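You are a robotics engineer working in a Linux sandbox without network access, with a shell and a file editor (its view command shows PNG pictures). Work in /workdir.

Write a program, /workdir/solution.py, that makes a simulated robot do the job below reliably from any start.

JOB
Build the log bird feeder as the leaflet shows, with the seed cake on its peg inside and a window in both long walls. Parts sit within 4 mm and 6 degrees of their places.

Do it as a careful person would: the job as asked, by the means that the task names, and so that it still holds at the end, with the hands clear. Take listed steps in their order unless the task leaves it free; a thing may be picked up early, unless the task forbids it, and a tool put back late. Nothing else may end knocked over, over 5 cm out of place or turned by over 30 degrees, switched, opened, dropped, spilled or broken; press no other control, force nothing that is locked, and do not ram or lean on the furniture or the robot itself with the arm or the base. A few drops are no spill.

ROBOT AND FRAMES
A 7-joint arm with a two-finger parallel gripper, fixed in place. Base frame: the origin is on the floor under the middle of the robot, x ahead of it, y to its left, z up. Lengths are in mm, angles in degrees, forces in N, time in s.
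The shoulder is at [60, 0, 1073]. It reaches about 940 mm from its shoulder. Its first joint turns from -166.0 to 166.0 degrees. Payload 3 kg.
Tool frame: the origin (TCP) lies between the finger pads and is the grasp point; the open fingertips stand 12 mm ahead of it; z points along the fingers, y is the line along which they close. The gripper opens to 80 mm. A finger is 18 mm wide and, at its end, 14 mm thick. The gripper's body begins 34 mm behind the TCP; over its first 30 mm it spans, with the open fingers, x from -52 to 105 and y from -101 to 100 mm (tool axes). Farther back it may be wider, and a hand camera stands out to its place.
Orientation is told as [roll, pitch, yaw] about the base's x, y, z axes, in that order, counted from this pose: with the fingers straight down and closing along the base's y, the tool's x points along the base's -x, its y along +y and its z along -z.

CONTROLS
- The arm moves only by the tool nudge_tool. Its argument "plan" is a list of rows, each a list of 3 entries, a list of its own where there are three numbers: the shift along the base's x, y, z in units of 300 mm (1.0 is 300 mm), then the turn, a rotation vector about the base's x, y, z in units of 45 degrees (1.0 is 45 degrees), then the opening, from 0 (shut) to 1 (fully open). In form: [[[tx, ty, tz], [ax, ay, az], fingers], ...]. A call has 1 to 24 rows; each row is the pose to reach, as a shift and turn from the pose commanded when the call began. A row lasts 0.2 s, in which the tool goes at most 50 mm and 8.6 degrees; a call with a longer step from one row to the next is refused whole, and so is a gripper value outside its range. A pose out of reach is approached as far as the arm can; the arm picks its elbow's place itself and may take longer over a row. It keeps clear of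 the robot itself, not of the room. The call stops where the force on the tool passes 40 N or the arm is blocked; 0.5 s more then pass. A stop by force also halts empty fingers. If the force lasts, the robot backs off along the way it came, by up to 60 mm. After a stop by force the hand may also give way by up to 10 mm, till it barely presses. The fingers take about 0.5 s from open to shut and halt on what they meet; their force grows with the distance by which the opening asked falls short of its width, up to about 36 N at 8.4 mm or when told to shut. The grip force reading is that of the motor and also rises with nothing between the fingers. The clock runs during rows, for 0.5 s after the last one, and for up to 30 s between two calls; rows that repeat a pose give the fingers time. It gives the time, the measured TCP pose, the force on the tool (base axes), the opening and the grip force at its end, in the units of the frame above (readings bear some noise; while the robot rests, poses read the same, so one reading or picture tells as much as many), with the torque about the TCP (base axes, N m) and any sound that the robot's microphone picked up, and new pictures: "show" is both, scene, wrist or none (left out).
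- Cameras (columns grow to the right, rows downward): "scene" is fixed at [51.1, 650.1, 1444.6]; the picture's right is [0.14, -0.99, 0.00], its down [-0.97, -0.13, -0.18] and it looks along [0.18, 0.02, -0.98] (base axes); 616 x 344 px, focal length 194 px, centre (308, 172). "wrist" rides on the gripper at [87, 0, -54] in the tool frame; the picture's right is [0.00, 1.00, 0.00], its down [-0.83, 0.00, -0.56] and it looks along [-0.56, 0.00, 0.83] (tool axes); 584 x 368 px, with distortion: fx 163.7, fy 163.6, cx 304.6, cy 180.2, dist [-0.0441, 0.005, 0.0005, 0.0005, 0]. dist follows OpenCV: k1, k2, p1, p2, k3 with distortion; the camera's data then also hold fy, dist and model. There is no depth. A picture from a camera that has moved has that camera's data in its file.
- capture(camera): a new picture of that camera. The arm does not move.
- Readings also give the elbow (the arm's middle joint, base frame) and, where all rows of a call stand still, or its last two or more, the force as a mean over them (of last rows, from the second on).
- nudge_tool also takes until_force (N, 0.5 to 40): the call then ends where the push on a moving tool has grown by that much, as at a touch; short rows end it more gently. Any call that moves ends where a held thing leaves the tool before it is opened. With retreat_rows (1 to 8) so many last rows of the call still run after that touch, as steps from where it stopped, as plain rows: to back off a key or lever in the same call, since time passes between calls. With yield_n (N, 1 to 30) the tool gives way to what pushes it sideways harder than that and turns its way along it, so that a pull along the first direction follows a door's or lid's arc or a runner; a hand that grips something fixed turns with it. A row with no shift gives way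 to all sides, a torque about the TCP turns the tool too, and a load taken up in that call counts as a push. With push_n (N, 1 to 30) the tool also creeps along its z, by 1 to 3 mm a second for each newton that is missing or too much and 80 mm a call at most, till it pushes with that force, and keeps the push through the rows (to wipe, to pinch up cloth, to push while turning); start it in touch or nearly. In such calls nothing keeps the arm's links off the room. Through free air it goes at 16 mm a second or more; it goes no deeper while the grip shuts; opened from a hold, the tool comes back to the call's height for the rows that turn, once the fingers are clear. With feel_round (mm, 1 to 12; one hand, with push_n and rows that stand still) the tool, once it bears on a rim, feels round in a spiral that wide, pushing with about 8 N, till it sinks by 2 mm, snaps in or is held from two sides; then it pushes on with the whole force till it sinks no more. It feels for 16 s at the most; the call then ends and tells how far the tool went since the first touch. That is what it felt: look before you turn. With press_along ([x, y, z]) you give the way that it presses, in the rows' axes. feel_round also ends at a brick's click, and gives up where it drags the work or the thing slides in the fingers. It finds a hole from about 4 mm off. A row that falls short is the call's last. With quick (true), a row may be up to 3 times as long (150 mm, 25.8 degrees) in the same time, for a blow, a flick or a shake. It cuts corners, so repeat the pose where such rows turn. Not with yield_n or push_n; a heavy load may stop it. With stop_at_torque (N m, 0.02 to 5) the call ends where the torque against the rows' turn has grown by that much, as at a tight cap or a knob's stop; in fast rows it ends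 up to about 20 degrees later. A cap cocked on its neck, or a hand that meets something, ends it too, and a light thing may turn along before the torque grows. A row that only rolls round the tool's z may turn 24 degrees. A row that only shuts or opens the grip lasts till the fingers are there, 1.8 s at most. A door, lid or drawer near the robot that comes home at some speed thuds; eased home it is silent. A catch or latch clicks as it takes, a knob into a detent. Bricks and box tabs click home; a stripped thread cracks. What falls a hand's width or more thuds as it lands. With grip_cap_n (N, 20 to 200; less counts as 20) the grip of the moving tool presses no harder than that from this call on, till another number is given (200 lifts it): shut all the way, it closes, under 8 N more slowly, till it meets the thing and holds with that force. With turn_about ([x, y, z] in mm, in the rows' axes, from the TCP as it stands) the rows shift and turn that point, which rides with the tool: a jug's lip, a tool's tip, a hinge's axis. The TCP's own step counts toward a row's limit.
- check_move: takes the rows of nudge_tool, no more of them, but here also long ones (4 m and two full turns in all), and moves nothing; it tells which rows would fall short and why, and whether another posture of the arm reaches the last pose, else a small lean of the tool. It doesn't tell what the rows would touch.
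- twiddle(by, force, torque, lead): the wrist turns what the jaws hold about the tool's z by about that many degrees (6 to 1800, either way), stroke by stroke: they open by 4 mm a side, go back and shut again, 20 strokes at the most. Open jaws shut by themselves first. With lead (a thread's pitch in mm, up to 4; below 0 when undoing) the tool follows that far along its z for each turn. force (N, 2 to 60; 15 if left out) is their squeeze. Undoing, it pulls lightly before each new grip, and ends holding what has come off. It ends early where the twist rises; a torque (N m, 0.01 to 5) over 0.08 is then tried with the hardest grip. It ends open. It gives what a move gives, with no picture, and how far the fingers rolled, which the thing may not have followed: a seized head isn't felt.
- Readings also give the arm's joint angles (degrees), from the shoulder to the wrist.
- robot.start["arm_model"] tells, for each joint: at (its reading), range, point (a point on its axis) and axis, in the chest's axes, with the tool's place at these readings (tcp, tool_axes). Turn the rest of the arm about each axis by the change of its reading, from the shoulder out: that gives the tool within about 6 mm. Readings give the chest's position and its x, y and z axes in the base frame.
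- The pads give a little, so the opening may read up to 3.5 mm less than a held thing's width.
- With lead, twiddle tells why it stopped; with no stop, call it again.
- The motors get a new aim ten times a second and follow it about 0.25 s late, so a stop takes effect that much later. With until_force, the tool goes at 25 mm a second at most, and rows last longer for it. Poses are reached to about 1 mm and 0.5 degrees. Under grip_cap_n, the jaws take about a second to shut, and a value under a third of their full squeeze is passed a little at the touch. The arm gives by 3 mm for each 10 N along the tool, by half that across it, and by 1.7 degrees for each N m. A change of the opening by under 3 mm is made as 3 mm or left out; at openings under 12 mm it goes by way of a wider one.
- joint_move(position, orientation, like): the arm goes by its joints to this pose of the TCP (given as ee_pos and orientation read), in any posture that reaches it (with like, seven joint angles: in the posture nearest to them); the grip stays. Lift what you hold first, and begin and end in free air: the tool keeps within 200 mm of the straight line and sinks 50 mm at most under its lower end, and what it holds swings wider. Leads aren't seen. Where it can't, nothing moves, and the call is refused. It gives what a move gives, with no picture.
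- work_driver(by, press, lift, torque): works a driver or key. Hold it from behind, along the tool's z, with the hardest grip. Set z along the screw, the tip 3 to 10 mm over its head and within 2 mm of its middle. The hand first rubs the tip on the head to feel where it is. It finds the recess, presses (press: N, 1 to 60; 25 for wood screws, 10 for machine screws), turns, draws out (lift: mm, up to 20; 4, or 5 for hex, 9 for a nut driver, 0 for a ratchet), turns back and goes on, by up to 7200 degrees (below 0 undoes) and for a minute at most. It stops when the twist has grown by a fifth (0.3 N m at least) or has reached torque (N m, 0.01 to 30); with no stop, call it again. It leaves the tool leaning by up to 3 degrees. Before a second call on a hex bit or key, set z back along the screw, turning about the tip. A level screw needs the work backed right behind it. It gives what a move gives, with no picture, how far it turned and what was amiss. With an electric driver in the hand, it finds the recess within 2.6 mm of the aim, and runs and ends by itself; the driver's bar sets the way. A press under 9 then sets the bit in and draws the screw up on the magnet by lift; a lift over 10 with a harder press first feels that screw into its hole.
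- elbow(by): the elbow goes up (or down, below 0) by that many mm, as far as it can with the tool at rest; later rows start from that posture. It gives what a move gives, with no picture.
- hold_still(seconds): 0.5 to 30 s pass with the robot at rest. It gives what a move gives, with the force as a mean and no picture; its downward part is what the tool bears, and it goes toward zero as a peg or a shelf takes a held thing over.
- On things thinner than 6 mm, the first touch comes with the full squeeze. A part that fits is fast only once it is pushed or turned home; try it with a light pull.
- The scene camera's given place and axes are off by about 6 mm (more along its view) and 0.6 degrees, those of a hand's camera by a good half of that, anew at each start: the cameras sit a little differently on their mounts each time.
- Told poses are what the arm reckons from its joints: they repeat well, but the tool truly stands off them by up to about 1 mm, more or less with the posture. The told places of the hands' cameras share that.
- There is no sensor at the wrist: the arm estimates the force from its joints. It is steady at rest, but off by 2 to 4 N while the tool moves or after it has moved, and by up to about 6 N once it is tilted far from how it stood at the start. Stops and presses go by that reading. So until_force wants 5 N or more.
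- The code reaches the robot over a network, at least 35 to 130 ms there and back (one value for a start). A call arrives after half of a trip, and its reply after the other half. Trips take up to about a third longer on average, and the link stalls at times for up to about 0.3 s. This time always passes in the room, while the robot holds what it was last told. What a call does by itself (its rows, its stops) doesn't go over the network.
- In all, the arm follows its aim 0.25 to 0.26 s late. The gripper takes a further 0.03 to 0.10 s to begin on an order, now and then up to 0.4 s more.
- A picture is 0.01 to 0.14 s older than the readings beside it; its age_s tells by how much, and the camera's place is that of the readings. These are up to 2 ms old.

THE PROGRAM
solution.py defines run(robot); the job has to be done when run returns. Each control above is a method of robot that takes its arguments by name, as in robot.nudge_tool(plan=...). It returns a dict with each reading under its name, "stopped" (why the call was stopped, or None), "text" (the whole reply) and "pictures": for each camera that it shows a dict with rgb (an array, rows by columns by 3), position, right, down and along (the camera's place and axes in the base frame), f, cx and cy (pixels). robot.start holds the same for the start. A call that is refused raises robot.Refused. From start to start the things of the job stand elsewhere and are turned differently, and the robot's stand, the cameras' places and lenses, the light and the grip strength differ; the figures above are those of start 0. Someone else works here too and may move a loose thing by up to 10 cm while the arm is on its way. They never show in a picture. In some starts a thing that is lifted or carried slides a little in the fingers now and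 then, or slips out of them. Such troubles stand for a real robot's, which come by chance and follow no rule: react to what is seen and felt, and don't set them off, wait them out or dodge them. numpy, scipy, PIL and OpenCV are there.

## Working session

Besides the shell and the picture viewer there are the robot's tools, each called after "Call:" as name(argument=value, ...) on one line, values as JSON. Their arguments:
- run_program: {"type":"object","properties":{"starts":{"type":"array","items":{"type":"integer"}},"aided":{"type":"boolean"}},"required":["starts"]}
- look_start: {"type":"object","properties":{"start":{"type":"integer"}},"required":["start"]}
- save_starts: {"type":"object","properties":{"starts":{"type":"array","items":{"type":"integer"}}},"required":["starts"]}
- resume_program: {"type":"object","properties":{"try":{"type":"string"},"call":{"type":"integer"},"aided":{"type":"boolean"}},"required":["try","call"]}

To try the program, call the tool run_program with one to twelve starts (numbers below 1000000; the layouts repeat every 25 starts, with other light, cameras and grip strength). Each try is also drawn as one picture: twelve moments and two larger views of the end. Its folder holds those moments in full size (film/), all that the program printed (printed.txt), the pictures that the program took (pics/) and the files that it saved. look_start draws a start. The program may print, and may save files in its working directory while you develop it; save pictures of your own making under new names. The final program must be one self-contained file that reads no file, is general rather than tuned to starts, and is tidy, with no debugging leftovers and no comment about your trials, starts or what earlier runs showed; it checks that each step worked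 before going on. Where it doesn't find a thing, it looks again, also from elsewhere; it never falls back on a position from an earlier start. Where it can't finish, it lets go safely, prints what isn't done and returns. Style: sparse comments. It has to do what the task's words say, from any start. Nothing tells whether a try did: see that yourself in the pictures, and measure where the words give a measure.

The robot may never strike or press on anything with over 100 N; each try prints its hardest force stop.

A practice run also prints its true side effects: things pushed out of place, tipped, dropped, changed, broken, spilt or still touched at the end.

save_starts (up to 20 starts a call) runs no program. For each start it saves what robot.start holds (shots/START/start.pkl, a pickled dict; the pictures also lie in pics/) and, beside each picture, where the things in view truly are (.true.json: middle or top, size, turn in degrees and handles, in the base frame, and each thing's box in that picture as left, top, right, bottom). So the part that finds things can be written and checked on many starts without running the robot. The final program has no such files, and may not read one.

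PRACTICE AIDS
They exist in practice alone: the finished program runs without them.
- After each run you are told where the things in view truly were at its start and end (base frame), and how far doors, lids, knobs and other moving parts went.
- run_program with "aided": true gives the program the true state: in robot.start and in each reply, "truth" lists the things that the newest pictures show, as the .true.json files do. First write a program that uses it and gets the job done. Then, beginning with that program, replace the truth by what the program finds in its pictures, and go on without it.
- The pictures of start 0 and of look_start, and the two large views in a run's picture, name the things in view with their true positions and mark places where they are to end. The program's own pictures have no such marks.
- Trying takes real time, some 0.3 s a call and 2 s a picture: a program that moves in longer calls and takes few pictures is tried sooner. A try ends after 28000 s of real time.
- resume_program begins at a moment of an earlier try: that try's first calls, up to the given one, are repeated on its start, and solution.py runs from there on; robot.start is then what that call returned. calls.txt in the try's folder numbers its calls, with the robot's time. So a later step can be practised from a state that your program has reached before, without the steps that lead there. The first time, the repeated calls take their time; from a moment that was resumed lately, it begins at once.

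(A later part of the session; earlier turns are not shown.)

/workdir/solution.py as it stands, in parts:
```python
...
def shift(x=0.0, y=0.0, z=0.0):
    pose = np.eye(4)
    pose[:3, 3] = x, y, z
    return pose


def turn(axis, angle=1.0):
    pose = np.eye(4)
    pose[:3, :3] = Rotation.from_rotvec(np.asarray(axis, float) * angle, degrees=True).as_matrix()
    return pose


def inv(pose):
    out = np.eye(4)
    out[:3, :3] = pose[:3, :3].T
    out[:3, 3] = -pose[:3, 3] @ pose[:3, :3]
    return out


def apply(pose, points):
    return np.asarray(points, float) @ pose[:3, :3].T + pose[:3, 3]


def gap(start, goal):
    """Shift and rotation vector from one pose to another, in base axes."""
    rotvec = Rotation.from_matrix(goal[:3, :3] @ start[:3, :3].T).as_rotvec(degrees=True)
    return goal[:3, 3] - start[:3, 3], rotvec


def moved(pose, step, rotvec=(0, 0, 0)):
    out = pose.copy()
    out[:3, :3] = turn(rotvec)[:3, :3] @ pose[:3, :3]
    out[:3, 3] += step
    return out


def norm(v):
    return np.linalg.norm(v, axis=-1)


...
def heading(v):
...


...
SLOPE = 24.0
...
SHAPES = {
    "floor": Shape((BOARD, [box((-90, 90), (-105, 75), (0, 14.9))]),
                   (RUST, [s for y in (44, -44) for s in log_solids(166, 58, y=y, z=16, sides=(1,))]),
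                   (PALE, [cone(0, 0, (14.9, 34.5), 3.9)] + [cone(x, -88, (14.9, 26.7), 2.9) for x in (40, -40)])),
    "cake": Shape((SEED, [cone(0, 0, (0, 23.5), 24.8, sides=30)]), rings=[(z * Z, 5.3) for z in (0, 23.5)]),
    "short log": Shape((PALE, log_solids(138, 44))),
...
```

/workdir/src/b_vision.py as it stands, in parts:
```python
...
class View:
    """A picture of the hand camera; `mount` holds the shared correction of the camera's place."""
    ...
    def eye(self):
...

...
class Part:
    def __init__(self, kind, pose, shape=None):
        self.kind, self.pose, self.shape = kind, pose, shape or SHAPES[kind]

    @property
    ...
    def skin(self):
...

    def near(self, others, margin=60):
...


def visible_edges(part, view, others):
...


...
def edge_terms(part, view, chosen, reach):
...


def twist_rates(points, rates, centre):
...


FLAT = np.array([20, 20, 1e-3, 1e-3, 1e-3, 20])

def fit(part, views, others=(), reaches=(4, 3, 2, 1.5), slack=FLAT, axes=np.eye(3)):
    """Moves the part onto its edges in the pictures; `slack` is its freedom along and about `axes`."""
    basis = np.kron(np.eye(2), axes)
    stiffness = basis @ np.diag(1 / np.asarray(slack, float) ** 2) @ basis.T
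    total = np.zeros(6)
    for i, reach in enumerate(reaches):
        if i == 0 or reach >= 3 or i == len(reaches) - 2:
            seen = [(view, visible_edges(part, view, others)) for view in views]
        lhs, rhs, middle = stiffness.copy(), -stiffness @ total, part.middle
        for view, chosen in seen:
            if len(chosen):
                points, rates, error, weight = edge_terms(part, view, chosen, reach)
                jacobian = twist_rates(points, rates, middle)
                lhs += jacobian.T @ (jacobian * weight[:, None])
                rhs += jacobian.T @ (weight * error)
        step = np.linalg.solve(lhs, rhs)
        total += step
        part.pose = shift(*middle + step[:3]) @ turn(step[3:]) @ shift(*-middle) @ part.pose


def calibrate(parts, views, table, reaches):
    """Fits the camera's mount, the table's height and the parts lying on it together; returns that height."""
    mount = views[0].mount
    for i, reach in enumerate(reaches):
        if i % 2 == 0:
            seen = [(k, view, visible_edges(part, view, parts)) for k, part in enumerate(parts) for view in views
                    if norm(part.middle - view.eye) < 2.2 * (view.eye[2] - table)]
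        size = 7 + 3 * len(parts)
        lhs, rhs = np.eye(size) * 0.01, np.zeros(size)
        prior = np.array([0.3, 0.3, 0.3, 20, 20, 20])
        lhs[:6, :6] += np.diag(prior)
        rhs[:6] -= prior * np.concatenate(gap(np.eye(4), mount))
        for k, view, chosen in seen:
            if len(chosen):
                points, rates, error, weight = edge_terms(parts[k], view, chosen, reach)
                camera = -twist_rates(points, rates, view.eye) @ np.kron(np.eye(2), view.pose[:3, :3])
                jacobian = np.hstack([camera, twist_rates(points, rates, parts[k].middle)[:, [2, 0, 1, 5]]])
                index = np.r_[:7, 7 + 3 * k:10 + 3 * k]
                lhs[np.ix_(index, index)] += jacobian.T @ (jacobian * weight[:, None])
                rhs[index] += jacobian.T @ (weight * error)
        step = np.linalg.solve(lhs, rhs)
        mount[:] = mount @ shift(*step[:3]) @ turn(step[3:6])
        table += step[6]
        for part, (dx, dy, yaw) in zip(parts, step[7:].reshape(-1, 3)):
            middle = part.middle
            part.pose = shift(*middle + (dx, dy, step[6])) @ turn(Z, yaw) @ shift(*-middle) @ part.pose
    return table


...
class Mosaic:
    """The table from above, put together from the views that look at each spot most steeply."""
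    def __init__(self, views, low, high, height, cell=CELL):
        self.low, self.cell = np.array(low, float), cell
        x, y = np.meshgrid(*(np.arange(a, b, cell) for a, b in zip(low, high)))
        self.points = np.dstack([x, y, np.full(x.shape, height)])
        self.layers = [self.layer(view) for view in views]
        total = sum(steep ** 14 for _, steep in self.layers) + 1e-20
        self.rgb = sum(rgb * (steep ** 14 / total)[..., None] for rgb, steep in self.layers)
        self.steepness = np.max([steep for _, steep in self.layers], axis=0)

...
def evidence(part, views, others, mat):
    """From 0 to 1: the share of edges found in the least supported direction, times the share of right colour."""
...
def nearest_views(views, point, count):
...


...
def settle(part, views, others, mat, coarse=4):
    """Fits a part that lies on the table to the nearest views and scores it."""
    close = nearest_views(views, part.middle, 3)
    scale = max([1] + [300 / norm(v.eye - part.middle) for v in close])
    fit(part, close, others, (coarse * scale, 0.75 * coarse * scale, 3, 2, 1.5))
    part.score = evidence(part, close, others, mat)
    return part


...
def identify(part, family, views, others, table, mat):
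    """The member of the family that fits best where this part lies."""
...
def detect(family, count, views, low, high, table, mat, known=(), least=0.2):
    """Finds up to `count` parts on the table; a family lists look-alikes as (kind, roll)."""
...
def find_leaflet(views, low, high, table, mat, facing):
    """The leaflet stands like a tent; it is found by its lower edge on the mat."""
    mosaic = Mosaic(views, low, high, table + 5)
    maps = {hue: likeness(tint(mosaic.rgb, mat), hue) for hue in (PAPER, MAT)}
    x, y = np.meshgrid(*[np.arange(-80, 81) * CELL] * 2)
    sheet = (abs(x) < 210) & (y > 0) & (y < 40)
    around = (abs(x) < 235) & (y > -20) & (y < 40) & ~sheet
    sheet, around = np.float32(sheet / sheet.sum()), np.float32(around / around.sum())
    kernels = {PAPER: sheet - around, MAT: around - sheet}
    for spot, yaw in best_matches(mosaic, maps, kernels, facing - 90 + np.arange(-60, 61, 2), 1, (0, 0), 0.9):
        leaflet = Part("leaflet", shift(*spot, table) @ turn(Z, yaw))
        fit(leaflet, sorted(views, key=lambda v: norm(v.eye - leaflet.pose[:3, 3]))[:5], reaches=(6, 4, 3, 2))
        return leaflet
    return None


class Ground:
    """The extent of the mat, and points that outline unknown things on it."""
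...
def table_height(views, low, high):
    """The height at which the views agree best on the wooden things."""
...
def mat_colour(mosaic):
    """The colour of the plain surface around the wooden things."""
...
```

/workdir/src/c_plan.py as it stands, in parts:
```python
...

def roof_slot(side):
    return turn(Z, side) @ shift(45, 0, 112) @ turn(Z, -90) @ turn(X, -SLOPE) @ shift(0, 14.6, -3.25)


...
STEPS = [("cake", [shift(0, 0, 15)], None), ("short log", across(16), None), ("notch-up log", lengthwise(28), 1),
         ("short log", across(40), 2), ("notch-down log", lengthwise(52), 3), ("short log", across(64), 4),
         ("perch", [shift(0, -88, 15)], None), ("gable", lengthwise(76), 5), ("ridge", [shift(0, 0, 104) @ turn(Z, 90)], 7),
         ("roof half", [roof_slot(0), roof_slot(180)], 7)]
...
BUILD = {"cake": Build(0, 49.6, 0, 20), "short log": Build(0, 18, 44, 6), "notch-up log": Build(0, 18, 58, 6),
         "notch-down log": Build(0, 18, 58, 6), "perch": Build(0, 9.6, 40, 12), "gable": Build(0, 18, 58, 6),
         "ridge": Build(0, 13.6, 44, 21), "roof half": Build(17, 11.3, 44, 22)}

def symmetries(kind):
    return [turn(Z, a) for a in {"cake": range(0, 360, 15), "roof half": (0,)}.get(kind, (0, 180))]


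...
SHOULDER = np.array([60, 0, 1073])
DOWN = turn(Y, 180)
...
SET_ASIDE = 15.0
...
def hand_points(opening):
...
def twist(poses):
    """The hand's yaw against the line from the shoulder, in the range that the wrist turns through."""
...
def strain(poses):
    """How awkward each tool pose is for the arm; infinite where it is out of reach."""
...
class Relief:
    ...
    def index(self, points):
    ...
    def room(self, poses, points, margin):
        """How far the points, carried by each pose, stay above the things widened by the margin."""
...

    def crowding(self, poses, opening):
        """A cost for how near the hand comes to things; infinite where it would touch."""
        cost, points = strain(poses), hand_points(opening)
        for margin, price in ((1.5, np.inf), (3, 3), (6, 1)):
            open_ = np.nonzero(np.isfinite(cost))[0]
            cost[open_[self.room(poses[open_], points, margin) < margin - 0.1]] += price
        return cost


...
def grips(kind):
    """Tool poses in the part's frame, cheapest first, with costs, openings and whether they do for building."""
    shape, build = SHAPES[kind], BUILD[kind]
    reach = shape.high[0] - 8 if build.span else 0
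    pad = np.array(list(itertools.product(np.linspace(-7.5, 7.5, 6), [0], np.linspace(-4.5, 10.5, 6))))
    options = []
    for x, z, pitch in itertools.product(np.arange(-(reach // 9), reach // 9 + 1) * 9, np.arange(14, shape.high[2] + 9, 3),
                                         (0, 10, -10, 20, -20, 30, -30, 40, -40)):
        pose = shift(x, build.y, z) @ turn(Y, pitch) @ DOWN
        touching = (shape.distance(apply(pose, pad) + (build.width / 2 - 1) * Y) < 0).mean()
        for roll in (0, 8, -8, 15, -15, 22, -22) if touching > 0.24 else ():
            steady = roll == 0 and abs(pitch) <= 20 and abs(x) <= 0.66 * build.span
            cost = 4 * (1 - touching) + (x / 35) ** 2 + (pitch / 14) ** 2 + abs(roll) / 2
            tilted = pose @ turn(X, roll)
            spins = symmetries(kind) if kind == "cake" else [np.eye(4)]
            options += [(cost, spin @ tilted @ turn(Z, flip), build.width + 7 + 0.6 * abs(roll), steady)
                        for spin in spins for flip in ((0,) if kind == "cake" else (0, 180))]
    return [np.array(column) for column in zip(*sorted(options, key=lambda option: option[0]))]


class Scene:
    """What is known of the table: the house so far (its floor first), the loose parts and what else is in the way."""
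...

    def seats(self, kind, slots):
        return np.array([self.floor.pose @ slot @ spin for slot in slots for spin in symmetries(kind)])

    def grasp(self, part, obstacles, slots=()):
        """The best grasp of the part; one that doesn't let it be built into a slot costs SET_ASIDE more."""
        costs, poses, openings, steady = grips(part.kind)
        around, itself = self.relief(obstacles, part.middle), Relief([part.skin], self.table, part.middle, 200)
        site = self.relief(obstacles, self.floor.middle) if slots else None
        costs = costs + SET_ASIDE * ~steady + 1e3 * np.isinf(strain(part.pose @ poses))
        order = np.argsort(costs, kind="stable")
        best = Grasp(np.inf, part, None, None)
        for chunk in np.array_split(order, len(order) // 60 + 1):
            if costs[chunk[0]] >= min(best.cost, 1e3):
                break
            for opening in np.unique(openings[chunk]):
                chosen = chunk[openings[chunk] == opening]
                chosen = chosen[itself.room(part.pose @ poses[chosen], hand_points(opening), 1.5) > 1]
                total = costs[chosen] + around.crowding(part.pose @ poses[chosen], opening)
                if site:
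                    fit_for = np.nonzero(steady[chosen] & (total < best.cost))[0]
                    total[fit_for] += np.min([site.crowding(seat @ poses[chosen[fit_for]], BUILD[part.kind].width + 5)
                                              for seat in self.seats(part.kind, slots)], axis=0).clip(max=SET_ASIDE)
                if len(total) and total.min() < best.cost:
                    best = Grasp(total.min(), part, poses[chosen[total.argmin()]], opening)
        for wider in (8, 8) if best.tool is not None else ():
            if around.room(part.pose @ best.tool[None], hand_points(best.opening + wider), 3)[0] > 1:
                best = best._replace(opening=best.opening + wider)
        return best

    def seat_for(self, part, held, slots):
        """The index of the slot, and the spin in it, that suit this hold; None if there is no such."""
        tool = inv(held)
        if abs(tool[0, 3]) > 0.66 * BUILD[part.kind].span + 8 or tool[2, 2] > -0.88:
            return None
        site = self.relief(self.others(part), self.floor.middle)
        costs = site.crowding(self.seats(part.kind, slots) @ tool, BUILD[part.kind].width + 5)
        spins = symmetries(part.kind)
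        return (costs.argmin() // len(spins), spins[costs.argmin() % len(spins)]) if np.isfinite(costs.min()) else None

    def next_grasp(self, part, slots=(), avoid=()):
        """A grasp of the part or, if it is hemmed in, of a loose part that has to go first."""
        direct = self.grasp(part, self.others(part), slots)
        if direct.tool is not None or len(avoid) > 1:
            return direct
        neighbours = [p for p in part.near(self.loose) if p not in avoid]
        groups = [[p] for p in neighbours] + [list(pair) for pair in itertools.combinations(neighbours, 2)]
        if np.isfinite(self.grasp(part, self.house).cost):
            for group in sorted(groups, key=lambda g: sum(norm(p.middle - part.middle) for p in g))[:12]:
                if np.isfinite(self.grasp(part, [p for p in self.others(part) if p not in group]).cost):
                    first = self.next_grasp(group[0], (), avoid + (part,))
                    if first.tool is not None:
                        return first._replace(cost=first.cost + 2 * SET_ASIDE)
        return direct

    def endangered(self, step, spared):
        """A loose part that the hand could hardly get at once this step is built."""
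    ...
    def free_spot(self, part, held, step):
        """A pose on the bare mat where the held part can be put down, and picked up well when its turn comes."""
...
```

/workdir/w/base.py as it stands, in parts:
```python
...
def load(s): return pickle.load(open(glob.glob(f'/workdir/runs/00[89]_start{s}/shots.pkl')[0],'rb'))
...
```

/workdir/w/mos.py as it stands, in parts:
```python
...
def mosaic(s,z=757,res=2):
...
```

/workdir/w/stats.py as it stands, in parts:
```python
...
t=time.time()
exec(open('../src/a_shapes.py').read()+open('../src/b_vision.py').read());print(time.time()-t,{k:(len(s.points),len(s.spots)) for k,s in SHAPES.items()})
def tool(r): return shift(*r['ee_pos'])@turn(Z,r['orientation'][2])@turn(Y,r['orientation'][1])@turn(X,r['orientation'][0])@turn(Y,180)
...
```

```bash
cd /workdir; python3 - <<'E'
s=open('src/b_vision.py').read()
a=s.index("def fit(");b=s.index("def calibrate(")
s=s[:a]+'''def fit(parts, views, others=(), reaches=(4, 3, 2, 1.5), slack=FLAT, axes=np.eye(3)):
    """Moves the parts as one onto their edges in the pictures; `slack` is their freedom along and about `axes`."""
    basis = np.kron(np.eye(2), axes)
    stiffness = basis @ np.diag(1 / np.asarray(slack, float) ** 2) @ basis.T
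    total = np.zeros(6)
    for i, reach in enumerate(reaches):
        if i == 0 or reach >= 3 and len(parts) == 1 or i == len(reaches) - 2:
            seen = [(part, view, visible_edges(part, view, [*parts, *others])) for part in parts for view in views]
        lhs, rhs, middle = stiffness.copy(), -stiffness @ total, parts[0].middle
        for part, view, chosen in seen:
            if len(chosen):
                points, rates, error, weight = edge_terms(part, view, chosen, reach)
                jacobian = twist_rates(points, rates, middle)
                lhs += jacobian.T @ (jacobian * weight[:, None])
                rhs += jacobian.T @ (weight * error)
        step = np.linalg.solve(lhs, rhs)
        total += step
        for part in parts:
            part.pose = shift(*middle + step[:3]) @ turn(step[3:]) @ shift(*-middle) @ part.pose


'''+s[b:]
s=s.replace("fit(part, close, others,","fit([part], close, others,").replace("fit(leaflet, sorted","fit([leaflet], sorted")
s=s.replace('''        self.kind, self.pose, self.shape = kind, pose, shape or SHAPES[kind]
''','''        self.kind, self.pose, self.score = kind, pose, 0.0
        self.step = self.slot = None

    @property
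    def shape(self):
        return SHAPES[self.kind]
''').replace("def __init__(self, kind, pose, shape=None):","def __init__(self, kind, pose):")
s=s.replace("total = sum(steep ** 14 for _, steep in self.layers) + 1e-20","total = sum(steep ** 14 for _, steep in self.layers) + 1e-20")
open('src/b_vision.py','w').write(s)
s=open('src/c_plan.py').read()
s=s.replace('''def roof_slot(side):
    return turn(Z, side) @ shift(45, 0, 112) @ turn(Z, -90) @ turn(X, -SLOPE) @ shift(0, 14.6, -3.25)
''','''def roof_slot(side, raised=0):
    """A roof half on its pegs; with its eave raised by some degrees it rests on its upper edge."""
    return turn(Z, side) @ shift(45 + raised / 8, 0, 112 + 0.73 * raised) @ turn(Z, -90) @ turn(X, raised - SLOPE) @ shift(0, 14.6, -3.25)
''')
s=s.replace('''def symmetries(kind):
    return [turn(Z, a) for a in {"cake": range(0, 360, 15), "roof half": (0,)}.get(kind, (0, 180))]
''','''def variants(kind):
    """The ways to bring a part into its slot, as poses in the slot's frame with their costs."""
    if kind == "roof half":
        return [(inv(roof_slot(0)) @ roof_slot(0, raised), raised / 2) for raised in (0, 6, 12)]
    return [(turn(Z, angle), 0) for angle in range(0, 360, 15 if kind == "cake" else 180)]
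''')
s=s.replace('''    def crowding(self, poses, opening):''','''    def crowding(self, poses, opening, least=1.5):''').replace("((1.5, np.inf), (3, 3), (6, 1))","((least, np.inf), (3, 3), (6, 1))")
s=s.replace('''            cost = 4 * (1 - touching) + (x''','''            cost = 4 * (1 - touching) + 25 * max(0.38 - touching, 0) + (x''')
s=s.replace('''            spins = symmetries(kind) if kind == "cake" else [np.eye(4)]
            options += [(cost, spin @ tilted @ turn(Z, flip), build.width + 7 + 0.6 * abs(roll), steady)
                        for spin in spins for flip in ((0,) if kind == "cake" else (0, 180))]
''','''            poses = [spin @ tilted for spin, _ in variants(kind)] if kind == "cake" else [tilted, tilted @ turn(Z, 180)]
            options += [(cost, option, build.width + 6 + 0.6 * abs(roll), steady) for option in poses]
''')
s=s.replace('''    def seats(self, kind, slots):
        return np.array([self.floor.pose @ slot @ spin for slot in slots for spin in symmetries(kind)])
''','''    def seat_costs(self, site, kind, slots, tools):
        """The cost of building with each grasp, by slot and variant."""
        return np.array([[price + site.crowding(self.floor.pose @ slot @ variant @ tools, BUILD[kind].width + 3, 1)
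                          for variant, price in variants(kind)] for slot in slots])
''')
s=s.replace('''                    total[fit_for] += np.min([site.crowding(seat @ poses[chosen[fit_for]], BUILD[part.kind].width + 5)
                                              for seat in self.seats(part.kind, slots)], axis=0).clip(max=SET_ASIDE)
''','''                    total[fit_for] += self.seat_costs(site, part.kind, slots, poses[chosen[fit_for]]).min((0, 1)).clip(max=SET_ASIDE)
''')
a=s.index('''        site = self.relief(self.others(part), self.floor.middle)
        costs = site.crowding''');b=s.index("    def next_grasp")
s=s[:a]+'''        costs = self.seat_costs(self.relief(self.others(part), self.floor.middle), part.kind, slots, tool[None])[..., 0]
        slot, variant = np.unravel_index(costs.argmin(), costs.shape)
        return (slot, variants(part.kind)[variant][0]) if np.isfinite(costs.min()) else None

'''+s[b:]
s=s.replace("The index of the slot, and the spin in it, that suit","The index of the slot, and the variant, that suit")
open('src/c_plan.py','w').write(s)
E
cat > src/d_arm.py <<'E'


# ---------------------------------------------------------------- the arm

def polar(pose):
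    roll, pitch, _ = Rotation.from_matrix((pose @ DOWN)[:3, :3]).as_euler("xyz", degrees=True)
    offset = pose[:3, 3] - SHOULDER
    return np.array([norm(offset[:2]), heading(offset), pose[2, 3], twist(pose), pitch, roll])


def from_polar(radius, azimuth, height, yaw=0, pitch=0, roll=0):
    return (shift(*SHOULDER[:2], height) @ turn(Z, azimuth) @ shift(radius)
            @ turn(Z, yaw) @ turn(Y, pitch) @ turn(X, roll) @ DOWN)


def arc(start, goal, pull=0):
    """Poses on a way round the shoulder, pulled towards it in the middle."""
    a, b = polar(start), polar(goal)
    count = int(max(norm(start[:3, 3] - goal[:3, 3]) / 25, abs(b - a)[3:].sum() / 7, pull / 10, 1)) + 1
    steps = [a + (b - a) * t - (pull * np.sin(np.pi * t), 0, 0, 0, 0, 0) for t in np.linspace(0, 1, count + 1)]
    return np.array([from_polar(max(step[0], min(a[0], b[0], 360)), *step[1:]) for step in steps])


class Arm:
    """Keeps track of the commanded pose; poses are those that the hand camera's place implies."""

    def __init__(self, robot):
        self.robot, self.mount, self.offset, self.opening = robot, np.eye(4), np.zeros(3), 80.0
        self.read(robot.start)
        self.aim = self.pose.copy()

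    def read(self, reply):
        roll, pitch, yaw = reply["orientation"]
        self.pose = shift(*self.offset + reply["ee_pos"]) @ turn(Z, yaw) @ turn(Y, pitch) @ turn(X, roll) @ DOWN
        self.width, self.stopped = reply["width"], reply["stopped"]

    def run(self, poses, **options):
        """One call through these poses; False if it was stopped."""
        plan = [[(step / 300).tolist(), (rotvec / 45).tolist(), self.opening / 80]
                for step, rotvec in (gap(self.aim, pose) for pose in poses)]
        self.read(self.robot.nudge_tool(plan=plan, **options))
        line, swing = gap(self.aim, poses[-1])
        miss, tilt = gap(poses[-1], self.pose)
        if self.stopped and "until_force" in options and norm(line) > 0.5:
            share = np.clip(1 + miss @ line / (line @ line), 0, 1)
            self.aim = moved(self.aim, share * line, share * swing)
        else:
            self.aim = self.pose.copy() if self.stopped or norm(miss) > 5 or norm(tilt) > 3 else poses[-1]
        return not self.stopped

    def move(self, *goals, pace=45.0, **options):
        poses = []
        for start, goal in zip((self.aim,) + goals, goals):
            step, rotvec = gap(start, goal)
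            count = int(np.ceil(max(norm(step) / pace, norm(rotvec) / 8, 1)))
            poses += [moved(start, step * k / count, rotvec * k / count) for k in range(1, count + 1)]
        return all(self.run(poses[k:k + 20], **options) for k in range(0, len(poses), 20))

    def rise(self, height, **options):
        return self.move(moved(self.aim, height * Z), **options)

    def grip(self, opening, **options):
        self.opening = min(opening, 80.0)
        self.run([self.aim] * 3, **options)

    def look(self):
        view = View(self.robot.capture(camera="wrist")["pictures"]["wrist"], self.pose, self.width, self.mount)
        change = view.tool[:3, 3] - self.pose[:3, 3]
        self.offset, self.aim, self.pose = self.offset + change, moved(self.aim, change), view.tool
        return view
E
cat > src/e_build.py <<'E'


# ---------------------------------------------------------------- the job

FAMILIES = [(["roof half"], 2), (["cake"], 1), (["ridge"], 1), (["perch"], 1),
            (["notch-up log", "notch-down log", "gable"], 6), (["short log"], 6)]
LOW, HIGH = np.array([-500, -700]), np.array([1100, 1100])
OVERVIEW = SHOULDER[2] - 8
FOUND = 0.3


class Stuck(Exception):
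    pass


def family_of(kind):
    return next(kinds for kinds, _ in FAMILIES if kind in kinds)


def upright(kinds):
    return [(kind, 0) for kind in kinds]


class Builder:
    def __init__(self, robot):
        self.arm = Arm(robot)
        self.scene = self.mat = None
        self.carried = self.held = None

    # ---- getting about

    def travel(self, goal):
        """Goes over everything, as low as it can, to a pose in free air."""
        arm, points = self.arm, hand_points(max(self.arm.opening, self.arm.width))[::2]
        if self.carried:
            points = np.vstack([points, apply(self.held, self.carried.shape.skin[::4])])
        relief = self.scene.relief(self.scene.others(self.carried), (arm.aim[:3, 3] + goal[:3, 3]) / 2, extent=800, cell=4.0)
        options = []
        for pull in (0, 40, 100, 200):
            path = arc(arm.aim, goal, pull)
            clear = (path[:, 2, 3] - relief.room(path, points, 12)).max() + 14
            path[:, 2, 3] = np.linspace(max(arm.aim[2, 3], clear), max(goal[2, 3], clear), len(path))
            options.append((clear + pull / 4 + 100 * np.isinf(strain(path)).sum(), path))
        path = min(options, key=lambda option: option[0])[1]
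        lift = [path[0]] * 2 if path[0, 2, 3] > arm.aim[2, 3] + 1 else []
        drop = [path[-1], goal] if path[-1, 2, 3] > goal[2, 3] + 1 else []
        return arm.move(*lift, *path[1:], *drop, pace=30 if self.carried else 45)

    def look_at(self, point, height, yaw=0, pitch=0):
        """A picture from about this height over the point, from further back or up where there is no room."""
        offset = point - SHOULDER
        relief = self.scene.relief(self.scene.others(self.carried), point, extent=500, cell=4.0)
        for back in range(0, 400, 20):
            pose = from_polar(max(norm(offset[:2]) - back, 360), heading(offset), self.scene.table, yaw, pitch) @ shift(-40, 0, -height)
            pose[2, 3] += max(20 - relief.room(pose[None], hand_points(80), 20)[0], 0)
            if strain(pose[None])[0] < 4:
                break
        self.arm.opening = self.arm.opening if self.carried else 80.0
        self.travel(pose)
        return self.arm.look()

    def sweep(self, radius, azimuths):
        views, now = [], polar(self.arm.aim)[1]
        for azimuth in sorted(azimuths, reverse=abs(now - max(azimuths)) < abs(now - min(azimuths))):
            above = moved(self.arm.aim, (OVERVIEW - self.arm.aim[2, 3]) * Z)
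            if not self.arm.move(*arc(above, from_polar(radius, azimuth, OVERVIEW))):
                raise Stuck("the arm met something while looking round")
            views.append(self.arm.look())
        return views

    # ---- finding things

    def survey(self):
        views = []
        for radius, azimuths in ((380, range(-35, 126, 26)), (520, range(-75, 146, 22))):
            views += self.sweep(radius, azimuths)
            table = table_height(views, LOW, HIGH)
            self.mat = mat_colour(Mosaic(views, LOW, HIGH, table, 6.0))
            floors = detect(upright(["floor"]), 1, views, LOW, HIGH, table, self.mat, least=0.15)
            if floors:
                break
        else:
            raise Stuck("the feeder's floor was not found")
        floor, facing = floors[0], heading(floors[0].middle - SHOULDER)
        views += self.sweep(620, facing + np.arange(-45, 64, 18))
        leaflet = find_leaflet(views, LOW, HIGH, table, self.mat, facing)
        if not leaflet:
            raise Stuck("the leaflet was not found")
        scene = self.scene = Scene(table, floor, [], [leaflet], Ground(views, LOW, HIGH, table, self.mat, [floor, leaflet]))
        close = [self.look_at(floor.middle, *how) for how in ((190, 0, 0), (130, -80, 0), (150, 0, -22), (120, 0, 18), (130, 100, 0))]
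        scene.table = calibrate([floor], close + nearest_views(views, floor.middle, 3), table, (8, 6, 5, 4, 3, 2, 2, 1.5, 1.5))
        leaflet.pose[2, 3] = scene.table
        fit([leaflet], sorted(views, key=lambda v: norm(v.eye - leaflet.pose[:3, 3]))[:5], reaches=(4, 3, 2))
        views += close
        for kinds, count in FAMILIES:
            scene.loose += detect(upright(kinds), count + 1, views, LOW, HIGH, scene.table, self.mat, scene.others(None), 0.25)
        for part in sorted(scene.loose, key=lambda p: heading(p.middle - SHOULDER)):
            if not any(norm(v.eye - part.middle) < 270 for v in nearest_views(views, part.middle, 1)):
                views.append(self.look_at(part.middle, 150))
        for k, part in enumerate(scene.loose):
            scene.loose[k] = identify(part, upright(family_of(part.kind)), views, scene.others(part), scene.table, self.mat)
        scene.loose = [part for kinds, count in FAMILIES for part in
                       sorted((p for p in scene.loose if p.kind in kinds and p.score > FOUND), key=lambda p: -p.score)[:count]]
        scene.table = calibrate(scene.others(None), views, scene.table, (2, 1.5, 1.5, 1.2))
        scene.ground = Ground(views, LOW, HIGH, scene.table, self.mat, scene.others(None) + [leaflet])

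    def search(self, kinds, around):
        """Looks for a part that is not where it was thought to be, ever further round."""
        scene, views = self.scene, []
        for height, yaw, spread in ((200, 0, 220), (240, 70, 320), (0, 0, 1000)):
            if height:
                views.append(self.look_at(around, height, yaw))
            else:
                views += self.sweep(540, heading(scene.floor.middle - SHOULDER) + np.arange(-50, 71, 20))
            low, high = np.maximum(around[:2] - spread, LOW), np.minimum(around[:2] + spread, HIGH)
            for part in detect(upright(kinds), 1, views, low, high, scene.table, self.mat, scene.others(None), FOUND + 0.1):
                scene.loose.append(part)
                return

    def still_there(self, part, view):
        """Refits a loose part to the picture; False if it isn't there."""
        trial = settle(Part(part.kind, part.pose), [view], self.scene.others(part), self.mat)
        if trial.score > FOUND:
            part.pose, part.score = trial.pose, trial.score
        return trial.score > FOUND

    def track_house(self, view):
        house = self.scene.house
        level = shift(z=self.scene.table - self.scene.floor.pose[2, 3])
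        for part in house:
            part.pose = level @ part.pose
        others = self.scene.floor.near(self.scene.loose)
        fit(house, [view], others, (6, 4, 2.5, 1.5), (3, 3, 0.3, 1e-3, 1e-3, 2))

    def track_held(self, view):
        part, tool, best = self.carried, view.tool, None
        others = part.near(self.scene.others(part))
        for dx, dz, pitch in [(0, 0, 0)] + list(itertools.product((0, 7, -7), (0, 6), (0, 9, -9)))[1:]:
            trial = Part(part.kind, tool @ shift(dx, 0, dz) @ turn(Y, pitch) @ self.held)
            fit([trial], [view], others, (10, 7, 4, 3, 2, 1.5), (4, 1, 4, 1, 4, 1), tool[:3, :3])
            trial.score = evidence(trial, [view], others, self.mat)
            best = trial if best is None or trial.score > best.score else best
            if best.score > FOUND:
                break
        part.pose, part.score, self.held = best.pose, best.score, inv(tool) @ best.pose

    def slot_pose(self, step, slot, view):
        """Where the slot is, going by the parts that it rests on."""
        scene = self.scene
        supports = [p for p in scene.house if p.step is not None and p.step == STEPS[step][2]]
        if not supports:
            return scene.floor.pose @ slot
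        for part in supports:
            fit([part], [view], scene.others(part), (2, 1.5, 1.2), (0.15, 0.15, 0.02, 1e-3, 0.02, 0.1), part.pose[:3, :3])
        nominal = np.array([apply(p.slot, X * apply(inv(p.slot), slot[:3, 3])[0]) for p in supports])
        actual = np.array([apply(p.pose @ inv(p.slot), point) for p, point in zip(supports, nominal)])
        yaw = heading(actual[1] - actual[0]) - heading(nominal[1] - nominal[0])
        return shift(*actual.mean(0)) @ turn(Z, yaw) @ shift(*-nominal.mean(0)) @ slot

    # ---- handling

    def pick(self, grasp):
        arm, scene, part = self.arm, self.scene, grasp.part
        arm.opening = grasp.opening
        self.travel(moved(part.pose @ grasp.tool, 55 * Z))
        view, before = arm.look(), part.pose
        if not self.still_there(part, view):
            scene.loose.remove(part)
            self.search(family_of(part.kind), part.middle)
            return False
        goal = part.pose @ grasp.tool
        arm.move(moved(goal, 42 * Z))
        if not arm.move(goal, pace=5, until_force=10):
            arm.rise(50)
            return False
        arm.grip(0)
        if abs(arm.width - BUILD[part.kind].width + 0.7) > 2.5 + 0.3 * abs(polar(goal)[5]):
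            arm.grip(grasp.opening)
            arm.rise(50)
            return False
        self.carried, self.held = part, inv(arm.pose) @ part.pose
        self.held[1, 3] = inv(grasp.tool)[1, 3]
        return self.holding(arm.rise(30, pace=12))

    def holding(self, went=True):
        """Whether the part is still in the fingers; if not, it is looked for."""
        part = self.carried
        if self.arm.width > BUILD[part.kind].width - 4:
            return went
        self.carried = None
        self.scene.loose.remove(part)
        self.search(family_of(part.kind), apply(self.arm.pose @ self.held, part.shape.middle))
        return False

    def let_go(self):
        arm, part = self.arm, self.carried
        part.pose, self.carried = arm.pose @ self.held, None
        arm.grip(BUILD[part.kind].width + 4)
        arm.move(arm.aim @ shift(z=-18), moved(arm.aim @ shift(z=-18), 32 * Z), pace=12)

    def set_aside(self, step):
        arm, part = self.arm, self.carried
        self.track_held(arm.look())
        spot = self.scene.free_spot(part, self.held, step)
        if spot is None:
            raise Stuck(f"there is no room to put the {part.kind} down")
        if not self.holding(self.travel(moved(spot @ inv(self.held), 20 * Z))):
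            return
        self.track_held(arm.look())
        arm.move(moved(spot @ inv(self.held), 8 * Z))
        arm.move(moved(spot @ inv(self.held), -4 * Z), pace=2, until_force=7)
        self.let_go()
        part.pose = spot
        self.still_there(part, arm.look())

    def insert(self, seat):
        """Lowers the held part; where it catches, slides it in widening rings under a light push."""
        arm, spot = self.arm, (0, 0, 0)

        def at(height, x, y, yaw):
            return moved(seat @ shift(x, y) @ turn(Z, yaw), height * Z) @ inv(self.held)

        def height():
            return (inv(seat) @ arm.pose @ self.held)[2, 3] / seat[2, 2]

        for _ in range(4):
            arm.move(at(-2, *spot), pace=2, until_force=8)
            level = height()
            if level < 2.2:
                return True
            for radius in (0.7, 1.3, 1.9, 2.5):
                ring = [(radius * np.cos(a), radius * np.sin(a), 0.2 * radius * np.sin(3 * a))
                        for a in np.linspace(0, 2 * np.pi, int(6 + 4 * radius))]
                arm.run([at(level - 1.4, *point) for point in ring])
                if height() < level - 0.8:
                    spot = ring[-1]
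                    break
            else:
                return False
        return False

    def build_in(self, step, slots, index, variant):
        arm, scene, part = self.arm, self.scene, self.carried
        slot, depth = slots[index], BUILD[part.kind].depth
        seat = scene.floor.pose @ slot @ variant
        if not self.holding(self.travel(moved(seat @ inv(self.held), (depth + 14) * Z))):
            return
        for _ in range(4):
            view = arm.look()
            self.track_held(view)
            self.track_house(view)
            seat = self.slot_pose(step, slot, view) @ variant
            arm.move(moved(seat @ inv(self.held), (depth + 3) * Z), pace=6)
            if self.insert(seat):
                break
            arm.move(moved(seat @ inv(self.held), (depth + 10) * Z), pace=4)
        self.let_go()
        view = arm.look()
        self.track_house(view)
        slot = slot if part.kind == "roof half" else slot @ variant
        if self.seated(part, self.slot_pose(step, slot, view), view):
            part.step, part.slot = step, slot
            scene.loose.remove(part)
            scene.house.append(part)
            del slots[index]

    def seated(self, part, pose, view):
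        others, trials = self.scene.others(part), []
        for height, pitch in ((0, 0), (6, 0), (3, 3), (3, -3)):
            trial = Part(part.kind, moved(pose, height * Z) @ turn(Y, pitch))
            fit([trial], [view], others, (5, 3, 2, 1.5), (2, 2, 2, 1, 2, 1), pose[:3, :3])
            trial.score = evidence(trial, [view], others, self.mat)
            trials.append(trial)
        best = max(trials, key=lambda p: p.score + 0.03 * (p is trials[0]))
        part.pose, part.score = best.pose, best.score
        step, rotvec = gap(pose, best.pose)
        if best.score > FOUND and norm(step) < 3 and norm(rotvec[:2]) < 2.5:
            part.pose = moved(pose, step * (1, 1, 0), rotvec * Z)
            return True
        return False

    def do_step(self, step):
        scene, (kind, slots, _) = self.scene, STEPS[step]
        slots = list(slots)
        for _ in range(12):
            parts = [p for p in scene.loose if p.kind == kind]
            if not parts:
                raise Stuck(f"no {kind} was found")
            grasps = [scene.grasp(p, scene.others(p), slots) for p in parts]
            if all(g.tool is None for g in grasps):
                grasps = [scene.next_grasp(p, slots) for p in parts]
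            grasp = min(grasps, key=lambda g: g.cost + norm(g.part.middle - scene.floor.middle) / 80)
            if grasp.tool is None:
                raise Stuck(f"the hand can't get at a {kind}")
            urgent = scene.endangered(step, grasp.part)
            rescue = scene.next_grasp(urgent) if urgent else None
            wanted = grasp.part.kind == kind and not (rescue and rescue.tool is not None)
            if self.pick(grasp if wanted or not rescue or rescue.tool is None else rescue):
                seat = scene.seat_for(self.carried, self.held, slots) if wanted else None
                if seat:
                    self.build_in(step, slots, *seat)
                else:
                    self.set_aside(step)
            if not slots:
                return
        raise Stuck(f"the {kind} would not go in")

    def build(self, first=0):
        for step in range(first, len(STEPS)):
            self.do_step(step)
        self.arm.rise(120)


def run(robot):
    builder = Builder(robot)
    try:
        builder.survey()
        builder.build()
    except Stuck as reason:
        print("Not finished:", reason)
E
cat > w/dev.py <<'E'


# ======== development harness (not part of the final program)
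import sys, types, pickle, time, glob, os, traceback
np.set_printoptions(precision=2, suppress=True, linewidth=220)
_m = types.ModuleType("sol"); _m.__dict__.update(globals()); sys.modules["sol"] = _m
for _c in list(globals().values()):
    if isinstance(_c, type) and _c.__module__ == __name__: _c.__module__ = "sol"
_log = open("log.txt", "w"); _S = types.SimpleNamespace(calls=0, pics=0, t=0, b=None, rec=[], t0=time.time(), tag="")
def L(*a): print("%4d %4.0f %4.0f" % (_S.calls, _S.t, time.time() - _S.t0), *a, file=_log, flush=True)
def V6(a, b): d = inv(a) @ b; return np.concatenate(gap(np.eye(4), d))
def GD(t):
    r = Rotation.from_matrix((t @ DOWN)[:3, :3]).as_euler("xyz", degrees=True)
    return "x%.0f z%.0f p%.0f r%.0f" % (t[0, 3], t[2, 3], r[1], r[0])
class Proxy:
    def __init__(s, r): s.r = r; s.start = r.start; s.Refused = r.Refused
    def __getattr__(s, n):
        f = getattr(s.r, n)
        def g(**k):
            o = f(**k); _S.calls += 1; _S.t = o.get("t", _S.t)
            if n == "capture": _S.pics += 1
            if o.get("stopped") and "as much as was asked" not in o["stopped"]: L("STOP", o["stopped"], o["ee_pos"], o["wrist_force"], o["width"])
            for key in o:
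                if "sound" in key or "hear" in key: L("SOUND", o[key])
            _S.last = o
            return o
        return g
def _wrap(cls, name, before=None, after=None):
    f = getattr(cls, name)
    def g(s, *a, **k):
        c = before(s, *a, **k) if before else None
        r = f(s, *a, **k)
        if after: after(s, c, r, *a, **k)
        return r
    setattr(cls, name, g)
def _rec(tag, b, view, part=None):
    _S.rec.append(dict(tag=tag, pic=view.n, tool=view.tool, width=view.w, mount=view.mount.copy(), mat=b.mat, table=b.scene.table,
                       parts=[(p.kind, p.pose.copy(), "me" if p is part else "house" if p in b.scene.house else "loose") for p in b.scene.others(None)]))
def _look(s, c, v): v.n, v.w = _S.pics, s.width
_wrap(Arm, "look", None, _look)
def _checkpoint(b, step):
    st = dict(scene=b.scene, mat=b.mat, arm={k: v for k, v in b.arm.__dict__.items() if k != "robot"}, step=step, calls=_S.calls, t=_S.t)
    b.scene.ground.mosaic.layers = []
    pickle.dump(st, open(f"cp_{step}.pkl", "wb")); pickle.dump(_S.rec, open("rec.pkl", "wb")); L("=== STEP", step, STEPS[step][0] if step < len(STEPS) else "end")
exec(open("/workdir/w/hooks.py").read())
_run = run
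def run(robot):
    robot = Proxy(robot); _S.t = robot.start["t"]
    try:
        if robot.start["t"] > 1:
            folder, step = open("/workdir/resume.txt").read().split()
            st = pickle.load(open(f"/workdir/runs/{folder}/cp_{step}.pkl", "rb"))
            def survey(b):
                b.scene, b.mat = st["scene"], st["mat"]; b.arm.__dict__.update(st["arm"]); _S.calls = st["calls"]
            Builder.survey = survey
            do = Builder.do_step
            Builder.do_step = lambda b, k: None if k < st["step"] else do(b, k)
        _run(robot)
    except Exception:
        L(traceback.format_exc()); raise
    finally:
        pickle.dump(_S.rec, open("rec.pkl", "wb")); L("END pics", _S.pics)
        print("real %.0f s, %d pictures" % (time.time() - _S.t0, _S.pics))
E
cat > w/hooks.py <<'E'
_wrap(Builder, "do_step", lambda b, k: _checkpoint(b, k))
_wrap(Builder, "survey", None, lambda b, c, r: L("survey z %.2f" % b.scene.table, V6(np.eye(4), b.arm.mount), "floor", b.scene.floor.middle, "%.1f" % heading(b.scene.floor.pose[:, 0]), " ".join("%s:%.0f" % (p.kind[:7], 100 * p.score) for p in b.scene.loose)))
_wrap(Builder, "pick", lambda b, g: L("pick", g.part.kind, g.part.middle.round(), "c%.1f" % g.cost, GD(g.tool), "open %.0f" % g.opening), lambda b, c, r, g: r or L("  PICK FAILED", b.arm.width))
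_wrap(Builder, "still_there", lambda b, p, v: p.pose, lambda b, c, r, p, v: (L("  there", r, p.kind, "%.2f" % p.score, V6(c, p.pose)), _rec("there", b, v, p)))
_wrap(Builder, "track_held", lambda b, v: b.held, lambda b, c, r, v: (L("  held %.2f" % b.carried.score, V6(c, b.held), "w", b.arm.width), _rec("held", b, v, b.carried)))
_wrap(Builder, "track_house", lambda b, v: b.scene.floor.pose, lambda b, c, r, v: L("  house", V6(c, b.scene.floor.pose)))
_wrap(Builder, "slot_pose", None, lambda b, c, r, k, s, v: (L("  slot", V6(b.scene.floor.pose @ s, r)), _rec("slot", b, v, b.carried)))
_wrap(Builder, "seated", None, lambda b, c, r, p, pose, v: (L("  seated" if r else "  NOT SEATED", "%.2f" % p.score, V6(pose, p.pose)), _rec("seated", b, v, p)))
_wrap(Builder, "set_aside", lambda b, k: L("  SET ASIDE"))
_wrap(Builder, "search", lambda b, k, a: L("  SEARCH", k, a), lambda b, c, r, k, a: L("  searched", b.scene.loose[-1].kind, b.scene.loose[-1].middle, b.scene.loose[-1].score))
def _ins(b, seat): _S.seat = seat; _S.b = b; L("  insert from", V6(seat, b.arm.pose @ b.held))
def _ins2(b, c, r, seat): _S.seat = None; L("  inserted" if r else "  INSERT FAILED")
_wrap(Builder, "insert", _ins, _ins2)
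_S.seat = None
def _run2(a, c, r, poses, **k):
    if _S.seat is not None: L("    ", "down" if k else "ring", V6(_S.seat, a.pose @ _S.b.held), _S.last["wrist_force"])
_wrap(Arm, "run", None, _run2)
_wrap(Arm, "grip", None, lambda a, c, r, o, **k: o or L("  grip", a.width, _S.last["finger_force"]))
E
cat > mk.sh <<'E'
#!/bin/bash
cd /workdir; if [ "$1" = final ]; then cat src/[a-y]_*.py > solution.py; else cat src/[a-y]_*.py w/dev.py > solution.py; fi; python3 -m py_compile solution.py && wc -l solution.py
E
chmod +x mk.sh; ./mk.sh
```

```text
1349 solution.py
```

Call:
run_program(starts=[6])

```text
start 6: the program crashed; ended at 37 s after 26 calls; force stops 0; side effects: none; picture: runs/013_start6/film.png
truly, at the start (base frame, mm): 
truly, at the end (base frame, mm): 
solution.py:476: RuntimeWarning: overflow encountered in multiply
  return cv2.distanceTransform(1 - mask, cv2.DIST_L2, 5) * self.cell <= margin
real 69 s, 12 pictures
Traceback (most recent call last):
  File "solution.py", line 1344, in run
    _run(robot)
    ~~~~^^^^^^^
  File "solution.py", line 1283, in run
    builder.survey()
    ~~~~~~~~~~~~~~^^
  File "solution.py", line 1318, in g
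    r = f(s, *a, **k)
  File "solution.py", line 1051, in survey
    views += self.sweep(620, facing + np.arange(-45, 64, 18))
             ~~~~~~~~~~^^^^^^^^^^^^^^^^^^^^^^^^^^^^^^^^^^^^^^
  File "solution.py", line 1032, in sweep
    if not self.arm.move(*arc(above, from_polar(radius, azimuth, OVERVIEW))):
           ~~~~~~~~~~~~~^^^^^^^^^^^^^^^^^^^^^^^^^^^^^^^^^^^^^^^^^^^^^^^^^^^^
  File "solution.py", line 953, in move
    return all(self.run(poses[k:k + 20], **options) for k in range(0, len(poses), 20))
  File "solution.py", line 953, in <genexpr>
    return all(self.run(poses[k:k + 20], **options) for k in range(0, len(poses), 20))
               ~~~~~~~~^^^^^^^^^^^^^^^^^^^^^^^^^^^^
  File "solution.py", line 1318, in g
    r = f(s, *a, **k)
  File "solution.py", line 937, in run
    self.read(self.robot.nudge_tool(plan=plan, **options))
              ~~~~~~~~~~~~~~~~~~~~~^^^^^^^^^^^^^^^^^^^^^^
  File "solution.py", line 1306, in g
    o = f(**k); _S.calls += 1; _S.t = o.get("t", _S.t)
Refused: row 1 steps farther than a row can; nothing moved
```

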